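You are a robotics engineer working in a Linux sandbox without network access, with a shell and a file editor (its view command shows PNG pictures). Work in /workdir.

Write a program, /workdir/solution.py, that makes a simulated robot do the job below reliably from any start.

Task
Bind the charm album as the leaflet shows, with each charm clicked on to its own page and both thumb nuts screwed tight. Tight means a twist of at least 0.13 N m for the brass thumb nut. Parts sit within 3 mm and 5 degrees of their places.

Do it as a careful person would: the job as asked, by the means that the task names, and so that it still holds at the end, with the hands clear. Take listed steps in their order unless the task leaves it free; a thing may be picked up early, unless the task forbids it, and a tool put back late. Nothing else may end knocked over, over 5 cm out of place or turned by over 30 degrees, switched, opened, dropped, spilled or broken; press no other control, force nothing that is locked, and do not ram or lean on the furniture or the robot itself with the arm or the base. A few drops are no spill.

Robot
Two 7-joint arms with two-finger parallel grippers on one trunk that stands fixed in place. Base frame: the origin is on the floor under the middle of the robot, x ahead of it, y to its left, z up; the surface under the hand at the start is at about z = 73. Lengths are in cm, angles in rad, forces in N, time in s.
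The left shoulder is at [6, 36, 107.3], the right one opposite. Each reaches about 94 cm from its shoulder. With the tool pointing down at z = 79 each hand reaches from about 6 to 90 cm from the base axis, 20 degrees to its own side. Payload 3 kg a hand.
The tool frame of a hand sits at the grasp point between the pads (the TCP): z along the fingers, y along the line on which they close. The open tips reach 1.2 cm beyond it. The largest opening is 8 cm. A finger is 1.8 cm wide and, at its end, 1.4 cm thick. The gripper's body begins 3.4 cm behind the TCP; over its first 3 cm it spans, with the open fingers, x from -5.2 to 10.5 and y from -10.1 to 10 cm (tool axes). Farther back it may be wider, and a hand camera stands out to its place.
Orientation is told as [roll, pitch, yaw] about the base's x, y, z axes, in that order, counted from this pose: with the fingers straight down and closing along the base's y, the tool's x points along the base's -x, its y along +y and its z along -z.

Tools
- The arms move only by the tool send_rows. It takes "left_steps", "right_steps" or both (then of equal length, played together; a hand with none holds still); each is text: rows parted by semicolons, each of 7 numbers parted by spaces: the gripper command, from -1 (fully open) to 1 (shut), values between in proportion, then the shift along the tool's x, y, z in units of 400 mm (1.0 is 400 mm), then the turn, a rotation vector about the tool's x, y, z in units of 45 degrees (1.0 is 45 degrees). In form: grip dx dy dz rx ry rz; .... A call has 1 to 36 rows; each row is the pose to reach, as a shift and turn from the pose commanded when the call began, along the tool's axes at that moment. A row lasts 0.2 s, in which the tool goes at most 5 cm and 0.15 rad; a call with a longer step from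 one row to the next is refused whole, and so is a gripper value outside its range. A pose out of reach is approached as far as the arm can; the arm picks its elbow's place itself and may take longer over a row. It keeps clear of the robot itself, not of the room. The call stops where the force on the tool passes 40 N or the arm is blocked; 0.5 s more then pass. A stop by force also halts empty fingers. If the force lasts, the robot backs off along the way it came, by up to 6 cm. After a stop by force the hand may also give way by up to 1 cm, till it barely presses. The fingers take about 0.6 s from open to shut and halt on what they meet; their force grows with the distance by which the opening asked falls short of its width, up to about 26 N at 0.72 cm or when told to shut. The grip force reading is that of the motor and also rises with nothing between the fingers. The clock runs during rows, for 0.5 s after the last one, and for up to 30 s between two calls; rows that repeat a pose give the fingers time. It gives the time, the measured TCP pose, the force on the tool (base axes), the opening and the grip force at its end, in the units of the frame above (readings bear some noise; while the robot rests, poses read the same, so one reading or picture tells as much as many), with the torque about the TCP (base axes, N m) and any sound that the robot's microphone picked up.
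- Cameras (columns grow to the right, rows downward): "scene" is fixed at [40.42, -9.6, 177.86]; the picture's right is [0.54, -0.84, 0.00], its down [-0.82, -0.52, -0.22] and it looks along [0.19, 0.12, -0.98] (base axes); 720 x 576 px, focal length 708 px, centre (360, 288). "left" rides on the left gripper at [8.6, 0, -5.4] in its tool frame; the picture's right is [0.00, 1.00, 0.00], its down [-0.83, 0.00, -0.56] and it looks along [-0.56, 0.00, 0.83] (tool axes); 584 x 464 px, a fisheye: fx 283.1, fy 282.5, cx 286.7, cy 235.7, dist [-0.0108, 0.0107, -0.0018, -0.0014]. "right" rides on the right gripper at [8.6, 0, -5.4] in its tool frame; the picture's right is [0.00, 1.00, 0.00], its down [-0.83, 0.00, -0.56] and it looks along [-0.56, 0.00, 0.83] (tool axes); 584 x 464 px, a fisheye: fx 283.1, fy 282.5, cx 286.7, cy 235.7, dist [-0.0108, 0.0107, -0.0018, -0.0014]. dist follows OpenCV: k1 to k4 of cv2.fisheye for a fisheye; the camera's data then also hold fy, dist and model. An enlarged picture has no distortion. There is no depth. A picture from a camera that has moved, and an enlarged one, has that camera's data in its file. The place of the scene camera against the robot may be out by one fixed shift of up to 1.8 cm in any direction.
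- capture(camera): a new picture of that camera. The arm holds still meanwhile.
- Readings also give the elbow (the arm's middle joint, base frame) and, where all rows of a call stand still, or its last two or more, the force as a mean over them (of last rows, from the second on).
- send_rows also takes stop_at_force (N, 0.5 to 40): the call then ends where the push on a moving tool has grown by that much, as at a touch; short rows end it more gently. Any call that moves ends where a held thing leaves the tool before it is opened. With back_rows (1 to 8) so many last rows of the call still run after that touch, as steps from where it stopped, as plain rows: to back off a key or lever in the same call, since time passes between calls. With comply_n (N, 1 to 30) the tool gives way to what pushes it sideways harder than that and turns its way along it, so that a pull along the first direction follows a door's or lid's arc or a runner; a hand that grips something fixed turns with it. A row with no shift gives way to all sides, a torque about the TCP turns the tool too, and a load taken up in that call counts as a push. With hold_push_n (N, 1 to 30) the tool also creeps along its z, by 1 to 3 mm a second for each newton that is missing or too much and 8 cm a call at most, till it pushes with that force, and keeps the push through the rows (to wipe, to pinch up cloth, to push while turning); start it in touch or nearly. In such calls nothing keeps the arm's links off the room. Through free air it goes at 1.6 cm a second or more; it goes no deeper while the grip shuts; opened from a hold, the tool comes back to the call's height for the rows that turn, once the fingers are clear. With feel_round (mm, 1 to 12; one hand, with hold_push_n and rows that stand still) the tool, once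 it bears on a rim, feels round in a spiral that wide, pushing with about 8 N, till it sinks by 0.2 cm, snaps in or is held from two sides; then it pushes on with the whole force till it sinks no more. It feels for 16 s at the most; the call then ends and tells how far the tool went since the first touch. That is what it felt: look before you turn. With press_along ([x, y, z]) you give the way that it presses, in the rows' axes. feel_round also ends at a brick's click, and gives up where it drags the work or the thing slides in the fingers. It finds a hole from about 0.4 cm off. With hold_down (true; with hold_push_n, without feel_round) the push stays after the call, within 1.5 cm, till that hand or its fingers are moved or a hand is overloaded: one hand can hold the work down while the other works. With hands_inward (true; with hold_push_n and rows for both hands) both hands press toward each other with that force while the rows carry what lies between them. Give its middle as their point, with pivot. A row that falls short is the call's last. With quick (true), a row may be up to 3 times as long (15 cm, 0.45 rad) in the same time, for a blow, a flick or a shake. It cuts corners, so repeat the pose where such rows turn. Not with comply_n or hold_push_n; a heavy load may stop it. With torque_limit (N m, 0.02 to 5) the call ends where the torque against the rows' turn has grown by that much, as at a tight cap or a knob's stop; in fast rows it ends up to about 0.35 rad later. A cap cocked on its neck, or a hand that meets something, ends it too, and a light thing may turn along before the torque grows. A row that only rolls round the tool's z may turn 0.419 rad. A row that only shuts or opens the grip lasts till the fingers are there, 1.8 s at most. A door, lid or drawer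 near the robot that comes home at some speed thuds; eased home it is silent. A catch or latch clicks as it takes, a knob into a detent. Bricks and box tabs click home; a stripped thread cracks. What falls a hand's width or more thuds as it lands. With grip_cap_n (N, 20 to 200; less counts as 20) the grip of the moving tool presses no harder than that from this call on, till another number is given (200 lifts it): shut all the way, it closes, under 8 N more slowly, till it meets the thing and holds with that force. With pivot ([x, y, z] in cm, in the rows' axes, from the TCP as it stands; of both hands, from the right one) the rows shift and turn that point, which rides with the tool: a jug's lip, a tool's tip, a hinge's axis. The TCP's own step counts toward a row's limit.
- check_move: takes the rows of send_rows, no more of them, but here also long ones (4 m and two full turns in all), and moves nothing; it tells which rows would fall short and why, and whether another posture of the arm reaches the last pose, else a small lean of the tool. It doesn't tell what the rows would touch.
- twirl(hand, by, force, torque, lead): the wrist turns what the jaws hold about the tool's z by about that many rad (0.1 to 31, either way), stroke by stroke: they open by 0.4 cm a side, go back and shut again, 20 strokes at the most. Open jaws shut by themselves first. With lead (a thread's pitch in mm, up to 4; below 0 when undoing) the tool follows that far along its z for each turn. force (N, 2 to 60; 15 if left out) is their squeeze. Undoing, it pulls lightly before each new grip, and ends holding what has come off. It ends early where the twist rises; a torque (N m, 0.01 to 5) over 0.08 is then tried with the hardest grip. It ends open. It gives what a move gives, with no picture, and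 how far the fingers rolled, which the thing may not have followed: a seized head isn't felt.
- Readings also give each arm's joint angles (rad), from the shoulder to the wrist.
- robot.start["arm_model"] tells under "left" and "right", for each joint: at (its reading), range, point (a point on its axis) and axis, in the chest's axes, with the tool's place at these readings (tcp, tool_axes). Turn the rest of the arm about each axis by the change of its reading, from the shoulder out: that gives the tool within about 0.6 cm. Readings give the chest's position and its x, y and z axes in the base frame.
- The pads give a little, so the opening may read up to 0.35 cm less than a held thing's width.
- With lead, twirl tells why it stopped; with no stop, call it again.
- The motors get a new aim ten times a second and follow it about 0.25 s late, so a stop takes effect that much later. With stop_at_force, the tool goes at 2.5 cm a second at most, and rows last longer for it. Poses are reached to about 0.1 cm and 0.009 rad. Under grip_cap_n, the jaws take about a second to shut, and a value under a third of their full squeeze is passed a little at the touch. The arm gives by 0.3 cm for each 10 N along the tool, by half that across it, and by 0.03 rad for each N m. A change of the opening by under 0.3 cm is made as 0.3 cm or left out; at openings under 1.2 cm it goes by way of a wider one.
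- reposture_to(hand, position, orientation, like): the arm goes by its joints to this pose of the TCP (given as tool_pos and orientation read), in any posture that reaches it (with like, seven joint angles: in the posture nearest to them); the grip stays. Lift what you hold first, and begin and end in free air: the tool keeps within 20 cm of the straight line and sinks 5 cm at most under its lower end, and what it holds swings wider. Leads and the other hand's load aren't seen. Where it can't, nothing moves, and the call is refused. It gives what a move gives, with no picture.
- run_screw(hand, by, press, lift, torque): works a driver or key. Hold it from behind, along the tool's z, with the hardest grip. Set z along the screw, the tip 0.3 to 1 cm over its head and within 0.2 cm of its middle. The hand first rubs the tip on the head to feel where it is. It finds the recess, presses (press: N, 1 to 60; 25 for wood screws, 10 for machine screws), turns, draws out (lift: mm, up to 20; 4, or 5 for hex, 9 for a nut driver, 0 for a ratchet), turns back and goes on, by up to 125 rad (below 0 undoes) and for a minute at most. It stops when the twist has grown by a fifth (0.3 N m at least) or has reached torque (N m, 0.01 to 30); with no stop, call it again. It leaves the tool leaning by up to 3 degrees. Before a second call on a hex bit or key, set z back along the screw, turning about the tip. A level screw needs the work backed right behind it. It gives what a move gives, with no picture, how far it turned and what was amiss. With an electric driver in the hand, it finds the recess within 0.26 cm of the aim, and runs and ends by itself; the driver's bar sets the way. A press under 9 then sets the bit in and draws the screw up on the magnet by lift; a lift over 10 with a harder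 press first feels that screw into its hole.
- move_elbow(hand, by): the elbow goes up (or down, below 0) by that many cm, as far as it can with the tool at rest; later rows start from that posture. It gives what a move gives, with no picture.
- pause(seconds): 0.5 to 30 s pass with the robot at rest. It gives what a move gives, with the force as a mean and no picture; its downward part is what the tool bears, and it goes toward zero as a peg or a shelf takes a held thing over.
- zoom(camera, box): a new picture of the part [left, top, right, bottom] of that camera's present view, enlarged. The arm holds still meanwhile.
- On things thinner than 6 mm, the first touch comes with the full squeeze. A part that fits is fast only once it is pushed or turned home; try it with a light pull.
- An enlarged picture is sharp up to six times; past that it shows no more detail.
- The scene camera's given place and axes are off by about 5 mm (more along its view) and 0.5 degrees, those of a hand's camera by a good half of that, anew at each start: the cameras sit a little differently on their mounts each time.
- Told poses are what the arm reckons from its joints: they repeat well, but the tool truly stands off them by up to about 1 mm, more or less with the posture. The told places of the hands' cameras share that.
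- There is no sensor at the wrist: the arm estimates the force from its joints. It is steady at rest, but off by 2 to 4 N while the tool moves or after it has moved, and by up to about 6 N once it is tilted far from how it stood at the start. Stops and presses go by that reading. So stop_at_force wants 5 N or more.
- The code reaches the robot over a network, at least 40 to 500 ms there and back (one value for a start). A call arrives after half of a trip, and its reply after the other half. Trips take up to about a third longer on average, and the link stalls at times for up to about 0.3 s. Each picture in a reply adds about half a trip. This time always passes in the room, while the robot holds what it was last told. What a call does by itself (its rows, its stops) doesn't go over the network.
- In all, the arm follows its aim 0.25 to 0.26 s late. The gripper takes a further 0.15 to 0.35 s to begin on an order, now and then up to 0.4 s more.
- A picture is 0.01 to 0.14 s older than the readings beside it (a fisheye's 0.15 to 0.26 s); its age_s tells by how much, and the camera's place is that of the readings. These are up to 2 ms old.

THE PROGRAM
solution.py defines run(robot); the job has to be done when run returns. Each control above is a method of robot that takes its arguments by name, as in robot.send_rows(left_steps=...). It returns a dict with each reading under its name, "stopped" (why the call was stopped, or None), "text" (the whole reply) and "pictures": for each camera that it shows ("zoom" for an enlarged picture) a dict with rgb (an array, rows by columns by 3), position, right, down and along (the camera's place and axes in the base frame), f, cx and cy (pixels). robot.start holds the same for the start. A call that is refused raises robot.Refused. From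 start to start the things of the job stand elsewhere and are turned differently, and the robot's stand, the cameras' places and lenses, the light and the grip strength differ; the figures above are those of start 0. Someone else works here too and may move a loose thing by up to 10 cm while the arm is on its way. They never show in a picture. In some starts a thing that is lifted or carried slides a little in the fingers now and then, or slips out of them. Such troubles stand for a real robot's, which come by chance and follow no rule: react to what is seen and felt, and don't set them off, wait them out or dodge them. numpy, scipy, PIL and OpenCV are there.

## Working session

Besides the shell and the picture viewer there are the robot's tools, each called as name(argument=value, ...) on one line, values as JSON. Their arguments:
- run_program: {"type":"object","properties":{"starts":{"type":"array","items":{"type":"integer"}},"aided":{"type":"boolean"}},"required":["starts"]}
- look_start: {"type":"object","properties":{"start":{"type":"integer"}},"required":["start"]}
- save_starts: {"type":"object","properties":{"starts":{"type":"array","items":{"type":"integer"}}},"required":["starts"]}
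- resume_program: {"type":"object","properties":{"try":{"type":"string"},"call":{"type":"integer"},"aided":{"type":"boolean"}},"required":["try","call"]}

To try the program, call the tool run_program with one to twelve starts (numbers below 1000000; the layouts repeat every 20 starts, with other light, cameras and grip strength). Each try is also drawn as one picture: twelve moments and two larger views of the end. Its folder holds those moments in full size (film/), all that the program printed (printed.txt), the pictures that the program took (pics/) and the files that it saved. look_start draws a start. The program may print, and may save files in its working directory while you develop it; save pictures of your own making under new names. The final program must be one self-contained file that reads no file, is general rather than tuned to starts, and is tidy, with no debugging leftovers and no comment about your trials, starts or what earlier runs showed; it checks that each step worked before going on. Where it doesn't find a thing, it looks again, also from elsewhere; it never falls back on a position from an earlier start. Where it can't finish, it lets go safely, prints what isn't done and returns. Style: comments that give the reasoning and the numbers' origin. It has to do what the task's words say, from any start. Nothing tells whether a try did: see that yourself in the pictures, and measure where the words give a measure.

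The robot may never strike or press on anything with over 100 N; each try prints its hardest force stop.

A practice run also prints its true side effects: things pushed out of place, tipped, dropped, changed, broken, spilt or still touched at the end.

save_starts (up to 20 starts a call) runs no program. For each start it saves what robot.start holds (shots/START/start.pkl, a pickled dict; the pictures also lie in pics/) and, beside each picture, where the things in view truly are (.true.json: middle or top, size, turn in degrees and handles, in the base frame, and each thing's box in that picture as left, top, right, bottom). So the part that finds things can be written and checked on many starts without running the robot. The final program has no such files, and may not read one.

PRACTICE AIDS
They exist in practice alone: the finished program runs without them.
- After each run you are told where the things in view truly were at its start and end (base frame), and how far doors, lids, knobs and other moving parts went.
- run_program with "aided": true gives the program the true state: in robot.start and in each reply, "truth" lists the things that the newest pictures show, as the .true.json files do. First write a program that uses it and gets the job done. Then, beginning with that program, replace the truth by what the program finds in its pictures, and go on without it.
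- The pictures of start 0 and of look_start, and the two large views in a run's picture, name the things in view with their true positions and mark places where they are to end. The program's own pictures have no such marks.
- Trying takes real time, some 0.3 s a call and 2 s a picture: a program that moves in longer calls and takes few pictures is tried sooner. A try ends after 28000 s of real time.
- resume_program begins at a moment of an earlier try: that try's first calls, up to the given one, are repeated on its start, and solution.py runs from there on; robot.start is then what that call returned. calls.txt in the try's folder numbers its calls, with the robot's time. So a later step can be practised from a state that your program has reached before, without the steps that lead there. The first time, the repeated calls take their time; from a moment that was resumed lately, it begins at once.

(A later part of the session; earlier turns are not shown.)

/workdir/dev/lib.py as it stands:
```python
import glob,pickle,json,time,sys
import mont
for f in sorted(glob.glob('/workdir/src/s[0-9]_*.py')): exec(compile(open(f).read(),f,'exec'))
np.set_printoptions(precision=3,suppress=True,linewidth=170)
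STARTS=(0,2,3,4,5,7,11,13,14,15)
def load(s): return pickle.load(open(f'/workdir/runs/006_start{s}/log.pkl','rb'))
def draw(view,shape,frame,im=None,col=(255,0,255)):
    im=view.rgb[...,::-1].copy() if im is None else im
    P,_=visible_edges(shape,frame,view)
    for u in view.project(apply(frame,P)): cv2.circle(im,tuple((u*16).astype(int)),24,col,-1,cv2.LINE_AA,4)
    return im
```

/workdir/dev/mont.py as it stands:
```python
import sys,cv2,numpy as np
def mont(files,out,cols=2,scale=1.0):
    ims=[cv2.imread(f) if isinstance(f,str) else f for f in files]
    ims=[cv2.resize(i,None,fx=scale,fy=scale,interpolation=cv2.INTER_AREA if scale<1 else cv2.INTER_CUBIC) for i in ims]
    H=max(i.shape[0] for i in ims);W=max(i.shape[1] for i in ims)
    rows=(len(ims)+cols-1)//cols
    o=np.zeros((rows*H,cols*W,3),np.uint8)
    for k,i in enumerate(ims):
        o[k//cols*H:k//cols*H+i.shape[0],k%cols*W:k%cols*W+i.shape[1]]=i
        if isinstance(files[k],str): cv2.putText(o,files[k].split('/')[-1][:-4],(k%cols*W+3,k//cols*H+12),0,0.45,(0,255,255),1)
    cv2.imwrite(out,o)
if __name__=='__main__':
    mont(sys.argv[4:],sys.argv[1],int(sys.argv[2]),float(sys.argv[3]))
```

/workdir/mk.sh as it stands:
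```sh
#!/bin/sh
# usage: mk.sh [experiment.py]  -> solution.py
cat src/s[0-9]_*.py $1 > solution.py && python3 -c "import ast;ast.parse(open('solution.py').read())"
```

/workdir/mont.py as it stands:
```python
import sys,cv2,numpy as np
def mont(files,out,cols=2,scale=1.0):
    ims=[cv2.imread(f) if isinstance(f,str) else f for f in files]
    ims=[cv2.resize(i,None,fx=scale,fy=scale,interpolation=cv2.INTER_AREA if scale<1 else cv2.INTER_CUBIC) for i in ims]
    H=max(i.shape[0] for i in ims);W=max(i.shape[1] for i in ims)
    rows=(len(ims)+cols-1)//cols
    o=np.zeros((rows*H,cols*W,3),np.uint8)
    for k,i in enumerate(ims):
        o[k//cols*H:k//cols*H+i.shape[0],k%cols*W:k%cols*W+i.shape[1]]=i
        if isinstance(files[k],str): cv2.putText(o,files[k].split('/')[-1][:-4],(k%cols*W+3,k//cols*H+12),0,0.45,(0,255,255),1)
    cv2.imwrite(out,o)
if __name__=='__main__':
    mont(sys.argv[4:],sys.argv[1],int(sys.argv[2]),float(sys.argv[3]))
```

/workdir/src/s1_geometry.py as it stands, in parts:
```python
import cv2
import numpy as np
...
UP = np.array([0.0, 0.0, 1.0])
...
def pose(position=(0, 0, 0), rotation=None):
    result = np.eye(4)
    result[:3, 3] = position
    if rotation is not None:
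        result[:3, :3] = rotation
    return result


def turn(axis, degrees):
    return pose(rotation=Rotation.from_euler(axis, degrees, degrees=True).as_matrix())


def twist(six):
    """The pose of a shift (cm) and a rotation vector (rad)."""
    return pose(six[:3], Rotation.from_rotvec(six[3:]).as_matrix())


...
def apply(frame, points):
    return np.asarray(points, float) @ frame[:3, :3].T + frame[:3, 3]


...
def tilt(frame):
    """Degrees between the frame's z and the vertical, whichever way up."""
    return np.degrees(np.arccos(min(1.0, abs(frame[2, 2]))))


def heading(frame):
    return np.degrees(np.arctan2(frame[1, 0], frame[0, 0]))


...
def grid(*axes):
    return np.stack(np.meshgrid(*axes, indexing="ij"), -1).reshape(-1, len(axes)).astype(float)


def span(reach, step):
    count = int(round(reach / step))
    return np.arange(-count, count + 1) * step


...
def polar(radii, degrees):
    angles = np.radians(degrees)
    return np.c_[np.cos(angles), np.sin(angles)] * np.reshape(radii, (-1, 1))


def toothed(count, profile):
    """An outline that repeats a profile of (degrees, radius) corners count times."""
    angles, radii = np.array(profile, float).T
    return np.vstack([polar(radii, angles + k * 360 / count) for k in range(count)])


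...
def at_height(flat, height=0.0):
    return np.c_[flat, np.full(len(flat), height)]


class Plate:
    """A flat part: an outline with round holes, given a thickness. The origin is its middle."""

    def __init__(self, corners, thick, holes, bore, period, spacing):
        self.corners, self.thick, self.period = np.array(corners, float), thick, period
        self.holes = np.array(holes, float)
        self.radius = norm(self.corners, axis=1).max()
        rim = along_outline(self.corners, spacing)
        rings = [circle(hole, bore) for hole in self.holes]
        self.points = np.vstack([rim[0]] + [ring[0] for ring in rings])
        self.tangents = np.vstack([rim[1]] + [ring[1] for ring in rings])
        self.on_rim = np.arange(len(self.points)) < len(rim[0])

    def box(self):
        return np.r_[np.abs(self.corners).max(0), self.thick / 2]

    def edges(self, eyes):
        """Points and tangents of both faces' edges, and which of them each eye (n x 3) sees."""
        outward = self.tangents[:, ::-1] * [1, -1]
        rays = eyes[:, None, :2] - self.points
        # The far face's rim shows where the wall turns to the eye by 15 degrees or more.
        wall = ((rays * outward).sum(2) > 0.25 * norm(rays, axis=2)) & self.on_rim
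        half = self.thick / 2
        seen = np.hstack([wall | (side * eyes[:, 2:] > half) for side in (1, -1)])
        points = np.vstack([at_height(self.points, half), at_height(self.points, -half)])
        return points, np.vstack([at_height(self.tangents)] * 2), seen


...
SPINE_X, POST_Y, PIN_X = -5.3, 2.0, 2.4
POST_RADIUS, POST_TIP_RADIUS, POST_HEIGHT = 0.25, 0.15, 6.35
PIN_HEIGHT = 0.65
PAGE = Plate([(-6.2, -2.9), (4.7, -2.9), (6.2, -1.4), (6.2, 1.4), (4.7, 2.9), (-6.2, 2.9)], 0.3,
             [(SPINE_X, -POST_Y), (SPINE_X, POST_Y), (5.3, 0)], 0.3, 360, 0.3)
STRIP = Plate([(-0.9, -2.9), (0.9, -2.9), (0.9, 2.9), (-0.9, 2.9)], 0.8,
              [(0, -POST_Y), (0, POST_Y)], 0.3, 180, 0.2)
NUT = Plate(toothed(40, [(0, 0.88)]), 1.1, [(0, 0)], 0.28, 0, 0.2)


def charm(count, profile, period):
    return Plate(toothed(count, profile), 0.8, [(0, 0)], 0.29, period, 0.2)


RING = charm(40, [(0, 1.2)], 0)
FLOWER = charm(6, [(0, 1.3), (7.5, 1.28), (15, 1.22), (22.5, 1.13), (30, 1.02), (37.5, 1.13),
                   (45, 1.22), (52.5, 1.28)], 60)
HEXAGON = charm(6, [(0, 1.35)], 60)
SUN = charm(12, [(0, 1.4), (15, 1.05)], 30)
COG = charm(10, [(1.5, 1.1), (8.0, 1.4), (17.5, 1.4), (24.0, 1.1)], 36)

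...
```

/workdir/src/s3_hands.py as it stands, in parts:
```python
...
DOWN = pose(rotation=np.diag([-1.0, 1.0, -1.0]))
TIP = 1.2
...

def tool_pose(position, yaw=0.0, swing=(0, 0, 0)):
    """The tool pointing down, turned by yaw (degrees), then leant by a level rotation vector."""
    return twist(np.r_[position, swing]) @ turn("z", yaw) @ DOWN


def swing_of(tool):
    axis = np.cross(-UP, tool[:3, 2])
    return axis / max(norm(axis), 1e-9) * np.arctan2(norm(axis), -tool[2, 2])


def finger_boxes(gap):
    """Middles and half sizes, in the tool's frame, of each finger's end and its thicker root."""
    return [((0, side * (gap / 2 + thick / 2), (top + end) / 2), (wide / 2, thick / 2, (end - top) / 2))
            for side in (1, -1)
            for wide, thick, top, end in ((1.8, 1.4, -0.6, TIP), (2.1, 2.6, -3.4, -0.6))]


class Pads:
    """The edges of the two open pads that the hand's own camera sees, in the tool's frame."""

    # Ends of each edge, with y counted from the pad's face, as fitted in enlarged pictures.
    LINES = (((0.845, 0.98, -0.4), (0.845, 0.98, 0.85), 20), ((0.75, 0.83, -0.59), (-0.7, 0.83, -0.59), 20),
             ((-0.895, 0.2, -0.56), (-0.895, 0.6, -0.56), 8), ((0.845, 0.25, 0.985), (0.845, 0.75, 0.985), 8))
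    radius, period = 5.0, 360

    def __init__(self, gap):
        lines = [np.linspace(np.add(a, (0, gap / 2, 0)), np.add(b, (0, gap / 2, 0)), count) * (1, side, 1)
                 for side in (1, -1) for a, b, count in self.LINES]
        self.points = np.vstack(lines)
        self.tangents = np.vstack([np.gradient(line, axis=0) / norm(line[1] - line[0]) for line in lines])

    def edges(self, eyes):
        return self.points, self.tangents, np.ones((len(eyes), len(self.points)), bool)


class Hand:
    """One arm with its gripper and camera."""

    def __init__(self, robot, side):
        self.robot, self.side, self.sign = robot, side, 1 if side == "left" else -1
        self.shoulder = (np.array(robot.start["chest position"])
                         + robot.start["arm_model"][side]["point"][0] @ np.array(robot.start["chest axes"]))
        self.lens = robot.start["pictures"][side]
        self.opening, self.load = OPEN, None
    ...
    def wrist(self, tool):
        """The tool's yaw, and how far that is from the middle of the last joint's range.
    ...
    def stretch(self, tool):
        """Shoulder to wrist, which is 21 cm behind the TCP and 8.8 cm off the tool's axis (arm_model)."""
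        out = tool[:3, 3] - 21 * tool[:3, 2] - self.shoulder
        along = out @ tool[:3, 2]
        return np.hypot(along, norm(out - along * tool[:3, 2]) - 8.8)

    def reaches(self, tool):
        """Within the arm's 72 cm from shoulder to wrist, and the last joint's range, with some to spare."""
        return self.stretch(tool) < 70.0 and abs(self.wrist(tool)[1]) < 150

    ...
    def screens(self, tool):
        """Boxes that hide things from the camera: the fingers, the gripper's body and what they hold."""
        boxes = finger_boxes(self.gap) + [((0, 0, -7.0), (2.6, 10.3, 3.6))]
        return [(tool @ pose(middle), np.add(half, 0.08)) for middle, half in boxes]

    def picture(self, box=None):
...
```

View /workdir/v/a.png

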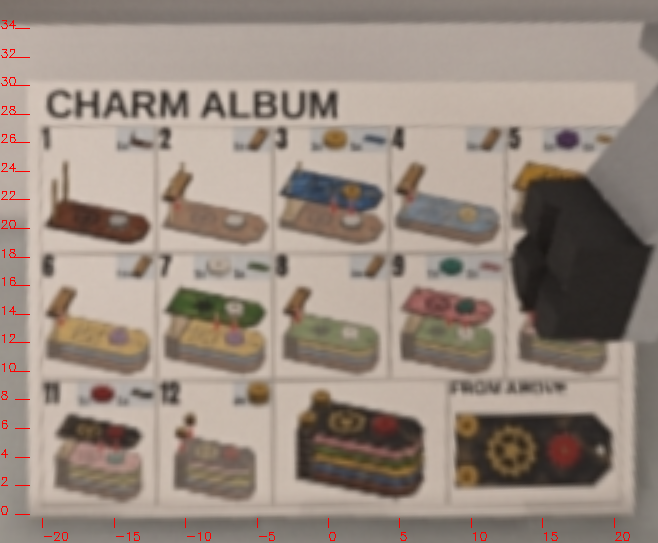

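```bash
cd /workdir
python3 - <<'EOF'
p='src/s3_hands.py'; s=open(p).read()
a=s.index("def tool_pose"); b=s.index("class Hand:")
new='''def tool_pose(position, yaw=0.0, swing=(0, 0, 0)):
    """The tool pointing down, turned by yaw (degrees), then leant by a level rotation vector."""
    return twist(np.r_[position, swing]) @ turn("z", yaw) @ DOWN


def swing_of(tool):
    axis = np.cross(-UP, tool[:3, 2])
    return axis / max(norm(axis), 1e-9) * np.arctan2(norm(axis), -tool[2, 2])


# The hand as boxes (low corner, high corner) in the tool's frame, measured in the other hand's pictures:
# the body in two steps, the block on its back, the camera and its stalk, and the wrist.
BODY = [((-1.9, -10.2, -5.5), (1.9, 10.2, -3.4)), ((-2.8, -10.4, -11.0), (2.8, 10.4, -5.5)),
        ((-5.2, -1.8, -8.5), (-2.8, 1.8, -4.3)), ((7.2, -2.2, -8.4), (10.9, 2.2, -4.6)),
        ((2.8, -0.8, -10.0), (7.2, 0.8, -7.0)), ((-4.4, -4.4, -14.0), (4.4, 4.4, -10.7)),
        ((-8.0, -9.0, -24.0), (8.0, 9.0, -14.0))]


def finger_boxes(gap, thick, top, end, wide=0.9):
    return [((-wide, gap / 2, top), (wide, gap / 2 + thick, end)),
            ((-wide, -gap / 2 - thick, top), (wide, -gap / 2, end))]


def finger_ends(gap):
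    return finger_boxes(gap, 1.4, -0.6, TIP)


def finger_roots(gap):
    return finger_boxes(gap, 2.6, -3.4, -0.6, wide=1.05)


def pad_edges(gap):
    """The edges of the open pads that the hand's own camera sees, as fitted in enlarged pictures."""
    ends = np.array([((0.845, 0.98, -0.4), (0.845, 0.98, 0.85)), ((0.75, 0.83, -0.59), (-0.7, 0.83, -0.59)),
                     ((-0.895, 0.2, -0.56), (-0.895, 0.6, -0.56)),
                     ((0.845, 0.25, 0.985), (0.845, 0.75, 0.985))]) + (0, gap / 2, 0)
    return Lines(np.vstack([ends, ends * (1, -1, 1)]), 0.06)


'''
s=s[:a]+new+s[b:]
s=s.replace('''        boxes = finger_boxes(self.gap) + [((0, 0, -7.0), (2.6, 10.3, 3.6))]
        return [(tool @ pose(middle), np.add(half, 0.08)) for middle, half in boxes]
''','''        boxes = np.array(finger_ends(self.gap) + finger_roots(self.gap) + BODY[:2])
        return [(tool @ pose((low + high) / 2), (high - low) / 2 + 0.08) for low, high in boxes]
''').replace("the fingers, the gripper's body and what they hold.","the fingers and the gripper's body.")
open(p,'w').write(s)

p='src/s1_geometry.py'; s=open(p).read()
s+='''

class Lines:
    """Straight edges, each given by its two ends, that show from any side."""

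    period = 360

    def __init__(self, ends, spacing):
        points, tangents = [], []
        for a, b in np.array(ends, float):
            count = max(1, round(norm(b - a) / spacing))
            points.append(a + np.outer((np.arange(count) + 0.5) / count, b - a))
            tangents.append(np.tile((b - a) / norm(b - a), (count, 1)))
        self.points, self.tangents = np.vstack(points), np.vstack(tangents)

    def edges(self, eyes):
        return self.points, self.tangents, np.ones((len(eyes), len(self.points)), bool)
'''
open(p,'w').write(s)
EOF
cd dev && python3 - <<'EOF'
import json,glob,numpy as np
for s in range(20):
    T={}
    for f in glob.glob(f'/workdir/shots/{s}/pics/*.true.json'):
        for t in json.load(open(f))['things']: T[(t['name'],tuple(t['centre']))]=t
    T=list(T.values())
    ref={'black':(0,-20),'blue':(9.5,-20),'green':(-9.5,-20),'yellow':(0,20),'pink':(9.5,20)}
    t=[t for t in T if t['name'].split()[0] in ref][0]; bx,by=np.array(t['centre'][:2])-ref[t['name'].split()[0]]
    print(s,(bx,by),len(T),[(t['name'].split()[1],round(by-t['centre'][1],1),round(t['centre'][0]-bx-1.5,1),t['centre'][2],t['yaw'],t['tilt']) for t in T if t['tilt'] or t['centre'][2]<74.4])
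EOF
```

```text
0 (np.float64(64.5), np.float64(-3.0)) 16 [('sun', np.float64(-20.1), np.float64(-18.1), 74.1, 118.0, 41)]
1 (np.float64(54.5), np.float64(-8.0)) 16 [('strip', np.float64(-40.8), np.float64(-10.8), 74.3, 143.0, 18)]
2 (np.float64(69.5), np.float64(-18.0)) 16 [('ring', np.float64(-41.1), np.float64(-8.4), 74.1, 179.0, 90), ('flower', np.float64(22.4), np.float64(-18.5), 74.2, 93.0, 90)]
3 (np.float64(69.5), np.float64(2.0)) 16 [('strip', np.float64(-11.1), np.float64(-18.5), 74.1, 26.0, 22)]
4 (np.float64(64.5), np.float64(-13.0)) 16 [('cog', np.float64(40.4), np.float64(-6.3), 74.2, 65.0, 48), ('thumb', np.float64(20.4), np.float64(-18.8), 73.9, -91.0, 90)]
5 (np.float64(64.5), np.float64(-3.0)) 16 [('strip', np.float64(1.0), np.float64(-19.5), 73.4, -180.0, 180)]
6 (np.float64(64.5), np.float64(2.0)) 16 [('strip', np.float64(10.5), np.float64(-19.4), 73.4, 1.0, 180)]
7 (np.float64(59.5), np.float64(-3.0)) 16 [('strip', np.float64(-24.5), np.float64(-18.6), 73.9, 3.0, 39)]
8 (np.float64(59.5), np.float64(-8.0)) 16 []
9 (np.float64(64.5), np.float64(-3.0)) 16 [('strip', np.float64(-18.6), np.float64(-18.4), 73.9, -2.0, 42)]
10 (np.float64(64.5), np.float64(2.0)) 16 []
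11 (np.float64(64.5), np.float64(2.0)) 16 [('sun', np.float64(-20.0), np.float64(-18.0), 74.2, -155.0, 47)]
12 (np.float64(54.5), np.float64(-13.0)) 16 [('strip', np.float64(-41.1), np.float64(-10.9), 73.4, -91.0, 0)]
13 (np.float64(59.5), np.float64(-18.0)) 16 [('strip', np.float64(-32.4), np.float64(14.2), 74.2, -20.0, 29), ('strip', np.float64(0.6), np.float64(-17.9), 74.4, 55.0, 20), ('hexagon', np.float64(-32.4), np.float64(-18.6), 74.1, -88.0, 90), ('thumb', np.float64(-12.4), np.float64(-19.7), 73.5, -90.0, 180)]
14 (np.float64(64.5), np.float64(-8.0)) 16 [('strip', np.float64(-40.7), np.float64(6.1), 74.2, -60.0, 24), ('strip', np.float64(-40.9), np.float64(-10.6), 74.2, -126.0, 20), ('strip', np.float64(13.4), np.float64(-18.0), 74.3, 151.0, 27)]
15 (np.float64(54.5), np.float64(-18.0)) 16 [('strip', np.float64(-19.4), np.float64(-18.6), 74.2, 82.0, 16), ('strip', np.float64(4.1), np.float64(-18.3), 74.2, 44.0, 19), ('sun', np.float64(-41.0), np.float64(6.4), 74.0, -20.0, 30)]
16 (np.float64(64.5), np.float64(-8.0)) 16 [('strip', np.float64(-18.1), np.float64(-18.0), 74.3, 49.0, 21)]
17 (np.float64(59.5), np.float64(-8.0)) 16 [('strip', np.float64(-29.9), np.float64(-18.2), 74.3, -77.0, 18)]
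18 (np.float64(54.5), np.float64(2.0)) 16 []
19 (np.float64(64.5), np.float64(2.0)) 16 [('strip', np.float64(-8.3), np.float64(-18.5), 74.2, 132.0, 18)]
```

```bash
cd /workdir && python3 - <<'EOF'
p='src/s1_geometry.py'; s=open(p).read()
s=s.replace('''    """A flat part: an outline with round holes, given a thickness. The origin is its middle."""

    def __init__(self, corners, thick, holes, bore, period, spacing):
        self.corners, self.thick, self.period = np.array(corners, float), thick, period
        self.holes = np.array(holes, float)
''','''    """A flat part: an outline with round holes, given a thickness. The origin is its middle.

    It looks the same after a turn by period degrees (0: any), and turned over about its x. A pinch is a
    line through two opposite walls: its direction in degrees and how far it passes from the middle.
    """

    def __init__(self, corners, thick, holes, bore, period, pinches, spacing=0.2):
        self.corners, self.thick, self.period = np.array(corners, float), thick, period
        self.holes, self.pinches = np.array(holes, float), pinches
''')
s=s.replace('''        self.on_rim = np.arange(len(self.points)) < len(rim[0])
''','''        self.on_rim = np.arange(len(self.points)) < len(rim[0])
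        self.solid = np.vstack([at_height(np.vstack([self.corners, rim[0]]), z) for z in (thick / 2, -thick / 2)])
''')
s=s.replace('''(5.3, 0)], 0.3, 360, 0.3)''','''(5.3, 0)], 0.3, 360, grid([90], span(3, 1)), 0.3)''')
s=s.replace('''0.3, 180, 0.2)
NUT = Plate(toothed(40, [(0, 0.88)]), 1.1, [(0, 0)], 0.28, 0, 0.2)''','''0.3, 180, [(90, 0), *grid([0], span(2.1, 0.7))])
ANY_WAY = grid(np.arange(0, 180, 15), [0])
NUT = Plate(toothed(40, [(0, 0.88)]), 1.1, [(0, 0)], 0.28, 0, ANY_WAY)''')
s=s.replace('''def charm(count, profile, period):
    return Plate(toothed(count, profile), 0.8, [(0, 0)], 0.29, period, 0.2)''','''def charm(count, profile, period, pinches=ANY_WAY):
    return Plate(toothed(count, profile), 0.8, [(0, 0)], 0.29, period, pinches)''')
s=s.replace("HEXAGON = charm(6, [(0, 1.35)], 60)","HEXAGON = charm(6, [(0, 1.35)], 60, grid([30, 90, 150], [0]))")
s=s.replace("[(1.5, 1.1), (8.0, 1.4), (17.5, 1.4), (24.0, 1.1)]","[(-11.25, 1.1), (-4.75, 1.4), (4.75, 1.4), (11.25, 1.1)]")
open(p,'w').write(s)
EOF
cat > src/s4_bench.py <<'EOF'


# --------------------------------------------------------------------------- the bench and its heights

# The board's frame has the album's axes; its origin is the middle of the back cover's top in the jig.
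BOARD_Z, TABLE_Z, RAILS_Z, JIG_Z = -0.6, -1.7, 0.3, 0.4
BOARD_LOW, BOARD_HIGH = np.array([-40.0, -17.65]), np.array([40.0, 13.35])
RAILS = [(20, 8), (20, -1.5), (20, -11), (-20, 8), (-20, -1.5)]
# The leaflet is a sheet that leans back from its foot; its frame is the middle of that foot.
LEAFLET_WIDTH, LEAFLET_LENGTH, LEAFLET_SLOPE = 42.4, 30.3, 60.0


def block(low, high):
    return grid(*zip(low, high))


class Part:
    """One of the loose things. Its frame is None while it isn't known where it lies."""

    def __init__(self, name, shape):
        self.name, self.shape, self.frame, self.bound = name, shape, None, False

    def solid(self):
        return apply(self.frame, self.shape.solid)


@lru_cache(maxsize=None)
def skin(boxes, spacing):
    """Points over all faces of some boxes but their backs (low z, toward the wrist)."""
    points = []
    for low, high in boxes:
        inside = grid(*[np.linspace(a, b, int((b - a) / spacing) + 2) for a, b in zip(low, high)])
        points.append(inside[(np.isclose(inside, high).any(1) | np.isclose(inside, low)[:, :2].any(1))])
    return np.vstack(points)


def finger_skin(gap, spare=0.0):
    """The room that the fingers' ends sweep between a gap and that much more on each side."""
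    return skin(tuple(finger_boxes(round(gap, 1), 1.4 + spare, -0.6, TIP)), 0.4)


class Terrain:
    """The height of things over the table, as a map. What clears it can come and go straight from above."""

    CELL, SIZE = 0.1, 1300

    def __init__(self, board, solids):
        self.corner = board[:2, 3] - self.CELL * self.SIZE / 2
        self.heights = np.full((self.SIZE, self.SIZE), board[2, 3] + TABLE_Z, np.float32)
        for solid in sorted(solids, key=lambda points: points[:, 2].max()):
            hull = cv2.convexHull(self.cells(solid)[:, ::-1].astype(np.int32))
            cv2.fillConvexPoly(self.heights, hull, float(solid[:, 2].max()))
        # Sideways margins: 0.1 cm for the fingers, whose place is known best, and 0.6 cm for the rest.
        self.tight, self.wide = (cv2.dilate(self.heights, cv2.getStructuringElement(cv2.MORPH_ELLIPSE, (n, n)))
                                 for n in (3, 13))

    def cells(self, points):
        return np.clip(np.rint((points[..., :2] - self.corner) / self.CELL).astype(int), 0, self.SIZE - 1)

    def sunk(self, points, heights):
        """How far the deepest of the points (last axis but one) lies under the map."""
        cells = self.cells(points)
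        return (heights[cells[..., 0], cells[..., 1]] - points[..., 2]).max(-1)

    def lift(self, tool, gap, spare=0.0):
        """How far the hand would have to rise from that pose to touch nothing; below 0 it is clear."""
        roots = skin(tuple(finger_roots(round(gap + 2 * spare, 1))), 0.4)
        return max(self.sunk(apply(tool, finger_skin(gap, spare)), self.tight),
                   self.sunk(apply(tool, roots), self.tight) + 0.2,
                   self.sunk(apply(tool, skin(tuple(BODY), 0.8)), self.wide) + 0.3)


class Bench:
    """What is known of the work place."""

    def __init__(self, parts):
        self.parts = parts
        self.board = self.album = self.leaflet = None

    def fixtures(self):
        """The convex solids that are no loose parts."""
        solids = [block((*BOARD_LOW, TABLE_Z), (*BOARD_HIGH, BOARD_Z))]
        solids += [block((x - 5.5, y - 2.5, BOARD_Z), (x + 5.5, y + 2.5, RAILS_Z)) for x, y in RAILS]
        solids += [block((4.3, 1.0, BOARD_Z), (7.1, 3.8, JIG_Z)) * (*sides, 1) for sides in grid((1, -1), (1, -1))]
        solids = [apply(self.board, solid) for solid in solids]
        album = [PAGE.solid - UP * PAGE.thick / 2, COG.solid + (PIN_X, 0, COG.thick / 2)]
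        album += [at_height(hole + polar(POST_RADIUS, np.arange(0, 360, 45)), POST_HEIGHT) for hole in PAGE.holes[:2]]
        solids += [apply(self.album, solid) for solid in album]
        for up in np.arange(0.5, LEAFLET_LENGTH + 0.5, 0.5):
            band = block((-LEAFLET_WIDTH / 2, up - 0.5, -0.5), (LEAFLET_WIDTH / 2, up, 0.3))
            solids.append(apply(self.leaflet @ turn("x", LEAFLET_SLOPE), band))
        return solids

    def terrain(self, without=None):
        solids = self.fixtures()
        for part in self.parts:
            if part is not without and part.frame is not None:
                solids.append(part.solid())
                if part.shape is PAGE:
                    solids.append(apply(part.frame, block((PIN_X - 0.25, -0.25, 0),
                                                          (PIN_X + 0.25, 0.25, PAGE.thick / 2 + PIN_HEIGHT))))
        return Terrain(self.board, solids)
EOF
sed -i 's/^import cv2$/from collections import namedtuple\nfrom functools import lru_cache\n\nimport cv2/' src/s1_geometry.py
cat > src/s5_plan.py <<'EOF'


# --------------------------------------------------------------------------- choosing grasps

# tool: the pose at which the jaws shut; width: the part between them; spare: the room on each side before.
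Grasp = namedtuple("Grasp", "cost hand tool width spare")
LEANS = (0, 10, -10, 20, -20, 30, -30, 40, -40)
# Places (x, z) on the pad at which the middle of a part's wall may lie. The pad spans 1.8 by 1.7 cm.
BITES = grid(span(0.6, 0.2), [0], np.arange(0.35, 1.11, 0.05))
# Opening of each jaw on letting go.
RELEASE = 0.3


def is_flat(frame):
    return tilt(frame) < 4


def upright(frame):
    return frame if frame[2, 2] >= 0 else frame @ turn("x", 180)


def leant(yaw, lean):
    """The tool turned by yaw, then leant about its closing line, which thus stays level."""
    return turn("z", yaw) @ DOWN @ turn("y", lean)


def strain(hand, tool):
    """The cost of a pose near the end of the arm's reach or the wrist's range, where it is least exact."""
    return max(0.0, hand.stretch(tool) - 66) / 2 + (hand.wrist(tool)[1] / 130) ** 4


def best_bite(part, terrain, turned, middle, wall):
    """Sets the turned tool on a pinch (its middle, and from there to one wall) as deep as there is room."""
    shape, rotation = part.shape, turned[:3, :3]
    width = 2 * np.abs((part.solid() - middle) @ rotation[:, 1]).max()
    walls = BITES + np.array([[1], [-1]])[:, None] * (wall @ rotation) * (1, 0, 1)
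    fits = ((np.abs(walls[..., 0]) < 0.65) & (np.abs(walls[..., 2] - 0.35) < 0.76)).all(0)
    costs = 4 * norm(walls - (0, 0, 0.35), axis=2).max(0) + 2 * np.abs(BITES[:, 0])
    places = middle - BITES @ rotation.T
    if is_flat(part.frame):
        # On the album the tips may not pass the part's underside, or a page's by more than a strip.
        lowest = places[:, 2] + (finger_skin(width) @ rotation[2]).min()
        fits &= lowest > middle[2] - shape.thick / 2 + (-0.55 if shape is PAGE else 0.08)
    options = []
    for spare, price in ((0.7, 0.0), (0.4, 1.0), (0.2, 3.0)):
        sunk = terrain.sunk(places[fits][:, None] + finger_skin(width, spare) @ rotation.T, terrain.tight)
        options += [(cost + price, place, spare) for cost, place, depth in zip(costs[fits], places[fits], sunk)
                    if depth < (-0.03 if shape is PAGE else -0.08)]
    if not options:
        return None
    cost, place, spare = min(options, key=lambda option: option[0])
    return Grasp(cost, None, pose(place, rotation), width, spare)


def grasps(part, hands, terrain):
    """The ways to take a part that touch nothing else, cheapest first."""
    found = []
    for angle, offset in part.shape.pinches:
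        pinch = part.frame @ turn("z", angle) @ pose((0, offset, 0))
        slope = np.degrees(np.arcsin(abs(pinch[2, 0])))
        if slope > (35 if part.shape is STRIP else 16):
            continue
        wall = pinch[:3, 0] * (part.shape.corners @ polar(1, [angle])[0]).max()
        for side, lean in grid((90, -90), LEANS):
            turned = leant(heading(pinch) + side, lean)
            near = pose(pinch[:3, 3]) @ turned @ pose((0, 0, -0.8))
            able = [hand for hand in hands if hand.reaches(near)]
            grasp = able and best_bite(part, terrain, turned, pinch[:3, 3], wall)
            if grasp and terrain.lift(grasp.tool, grasp.width, grasp.spare) < 0:
                cost = grasp.cost + (lean / 20) ** 2 + slope / 5 + abs(offset) * 2 / part.shape.radius
                found += [grasp._replace(cost=cost + strain(hand, grasp.tool), hand=hand) for hand in able]
    return sorted(found, key=lambda grasp: grasp.cost)


def placing(hand, shape, load, width, seat, terrain):
    """The best way to bring a held part (load: its pose in the tool's frame) to its seat on the album.

    Gives the cost, the seat turned as chosen, and how far over the seat the hand has to let go because
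    its body would meet the posts; or None. A strip slides down the posts from 2.2 cm; a page, which would
    tip and bind, only from 0.6; a charm or a nut has to be brought all the way.
    """
    options = []
    most = {STRIP: 2.2, PAGE: 0.6}.get(shape, 0.0)
    if shape is NUT and (tilt(load) > 3 or norm(load[:2, 3]) > 0.15):
        return None
    for spin in np.arange(0, 360, shape.period or 15):
        goal = seat @ turn("z", spin)
        tool = goal @ inv(load)
        if tool[2, 2] > -0.7 or abs(tool[2, 1]) > 0.15 or not hand.reaches(tool):
            continue
        short = max(0.0, terrain.lift(tool, width, RELEASE))
        if short <= most:
            options.append((strain(hand, tool) + 2 * short + terrain.crowding(tool), goal, short))
    return min(options, key=lambda option: option[0], default=None)


def levelling(load):
    """The lean at which a held part is best let go over the board, and its tilt then."""
    return min(((lean, tilt(leant(0, lean) @ load)) for lean in range(-40, 41, 2)),
               key=lambda option: option[1] + option[0] ** 2 / 100)


def direct_plans(part, hands, seat, terrain, options):
    """Those of the grasps from which the part can go straight to its seat, with the cost of that added."""
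    best = np.inf
    for grasp in options if is_flat(part.frame) else ():
        if grasp.cost > best + 2:
            break
        way = placing(grasp.hand, part.shape, inv(grasp.tool) @ part.frame, grasp.width, seat, terrain)
        if way:
            best = min(best, grasp.cost + way[0])
            yield grasp._replace(cost=grasp.cost + way[0])


def plans(part, hands, seat, terrain):
    """Grasps for a part, best first. One after which it has to be laid down and taken anew costs 8 more."""
    options = grasps(part, hands, terrain)
    found = list(direct_plans(part, hands, seat, terrain, options))
    for grasp in options[:40]:
        lean, left = levelling(inv(grasp.tool) @ part.frame)
        # From 35 degrees even a nut, the tallest part, still falls on to its face.
        if left < 35:
            found.append(grasp._replace(cost=grasp.cost + 8 + left / 10 + (20 if part.shape is PAGE else 0)))
    return sorted(found, key=lambda grasp: grasp.cost)
EOF
python3 - <<'EOF'
p='/workdir/src/s4_bench.py'; s=open(p).read()
s=s.replace('''

class Bench:''','''
    def crowding(self, tool):
        """A small cost for a pose whose body stands over something near, as the posts."""
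        return 0.3 * max(0.0, 2 + self.sunk(apply(tool, skin(tuple(BODY), 0.8)), self.wide))


class Bench:''')
open(p,'w').write(s)
EOF
cat > dev/p1.py <<'EOF'
from lib import *
class FakeRobot:
    def __init__(s,start): s.start=start
SH={'strip':STRIP,'tag':PAGE,'album':PAGE,'ring':RING,'flower':FLOWER,'hexagon':HEXAGON,'sun':SUN,'cog':COG,'thumb':NUT}
def truth(s):
    T={}
    for f in glob.glob(f'/workdir/shots/{s}/pics/*.true.json'):
        for t in json.load(open(f))['things']: T[(t['name'],tuple(t['centre']))]=t
    return list(T.values())
def bench_from(T):
    ref={'black':(0,-20),'blue':(9.5,-20),'green':(-9.5,-20),'yellow':(0,20),'pink':(9.5,20)}
    t=[t for t in T if t['name'].split()[0] in ref][0]; bx,by=np.array(t['centre'][:2])-ref[t['name'].split()[0]]
    parts=[]
    B=pose((bx+1.5,by,74.7))@turn('z',-90)
    for t in T:
        sh=SH[t['name'].split()[1]]; p=Part(t['name'],sh); c=list(t['centre'])
        if sh is PAGE: c[2]=75.15
        elif t['tilt']==0 and c[2]>74.4: c[2]=74.1+sh.thick/2
        p.frame=pose(c)@turn('z',t['yaw']+(12.75 if sh is COG else 0)); p.tilt=t['tilt']
        if 0<t['tilt']<180:
            q=apply(inv(B),c); d=[(q[0]-40,(1,0)),(-40-q[0],(-1,0)),(q[1]-13.35,(0,1)),(-17.65-q[1],(0,-1))]
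            o=B[:3,:3]@[*max(d)[1],0]; p.frame=twist(np.r_[c,np.cross(UP,o)*np.radians(t['tilt'])])@turn('z',t['yaw'])
        parts.append(p)
    b=Bench(parts); b.board=B; b.album=B.copy(); b.leaflet=B@pose((0,16,-1.3))
    return b
ORDER=['strip','blue','gold','strip','yellow','purple','strip','green','white','strip','pink','teal','strip','black','red','brass']
def seat_for(b,k,sh):
    lv=min(k//3,5); z=1.1*lv
    if sh is STRIP: return b.album@pose((SPINE_X,0,z+.4))
    if sh is PAGE: return b.album@pose((0,0,z+.95))
    if sh is NUT: return b.album@pose((SPINE_X,2,POST_HEIGHT+.3))
    return b.album@pose((PIN_X,0,z+1.5))
if __name__=='__main__':
  for s in map(int,sys.argv[1:]):
    st=pickle.load(open(f'/workdir/shots/{s}/start.pkl','rb')); H=[Hand(FakeRobot(st),h) for h in ('left','right')]
    b=bench_from(truth(s)); out=[]; t0=time.time()
    for k,name in enumerate(ORDER):
        best=None
        for p in b.parts:
            if name in p.name and not p.bound:
                seat=seat_for(b,k,p.shape); ter=b.terrain(p); P=plans(p,H,seat,ter)
                if P and (best is None or P[0].cost<best[0].cost): best=(P[0],p,seat,ter)
        if best is None: out.append(name+':NONE'); p=[p for p in b.parts if name in p.name and not p.bound][0]; p.bound=True; p.frame=seat_for(b,k,p.shape); continue
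        g,p,seat,ter=best; load=inv(g.tool)@p.frame
        w=placing(g.hand,p.shape,load,g.width,seat,ter) if is_flat(p.frame) else None
        lean=round(np.degrees(np.arcsin(-g.tool[2,0])))
        out.append(f"{name[:3]}:{g.hand.side[0]}{g.cost:.0f}"+(f"/l{lean}" if lean else '')+(f"/s{g.spare}" if g.spare<.7 else '')+('/E' if p.shape is STRIP and g.width>5 else '')+(f"/o{load[0,3]:.0f}" if p.shape is PAGE else '')+(f"/h{w[2]:.1f}" if w and w[2]>0 else '')+('' if w else '/REST'))
        p.bound=True; p.frame=seat
    print(s,' '.join(out),round(time.time()-t0))
EOF
cd dev && python3 p1.py 10 0 1 2 3
```

```text
10 str:l7/E/h2.0 blu:r2/l10/o-3 gol:l3 str:l5/h0.9 yel:l1/o0 pur:r2 str:l3 gre:l1/o0 whi:l2 str:l3/E pin:l2/l10/o-3 tea:l2 str:l7/l-20/E bla:r1/o0 red:r2 bra:l2 5
0 str:l7/E/h2.0 blu:r2/l10/o-3 gol:l2 str:r5/E/h0.9 yel:l1/o0 pur:r2 str:l3 gre:r1/o0 whi:l2 str:l2 pin:l2/l10/o-3 tea:l16/l30/REST strip:NONE bla:r1/o0 red:r2 bra:r2 5
1 str:r7/E/h2.0 blu:r2/l10/o-3 gol:l2 str:l5/E/h0.9 yel:l1/o0 pur:r2 str:l3/E gre:r1/o0 whi:l2 str:r4/l-10 pin:l2/l10/o-3 tea:l2 str:l14/REST bla:r1/o0 red:r2 bra:r2 6
2 str:r7/E/h2.0 blu:r2/l10/o-3 gol:l14/l20/REST str:r5/h0.9 yel:r1/o-1 pur:r14/l-20/REST str:l6/l10 gre:r1/o0 whi:r2 str:l6/l10 pin:l8/l30/o-2 tea:r2 strip:NONE bla:r1/o0 red:r4/l10 bra:r2 4
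3 str:l7/E/h2.0 blu:r2/l10/o-3 gol:l2 str:l5/E/h0.9 yel:l1/o0 pur:r2 str:l3 gre:r1/o-1 whi:l3 str:l5/l10/E pin:l2/l10/o-3 tea:l4 strip:NONE bla:r1/o0 red:NONE bra:l2 5
```

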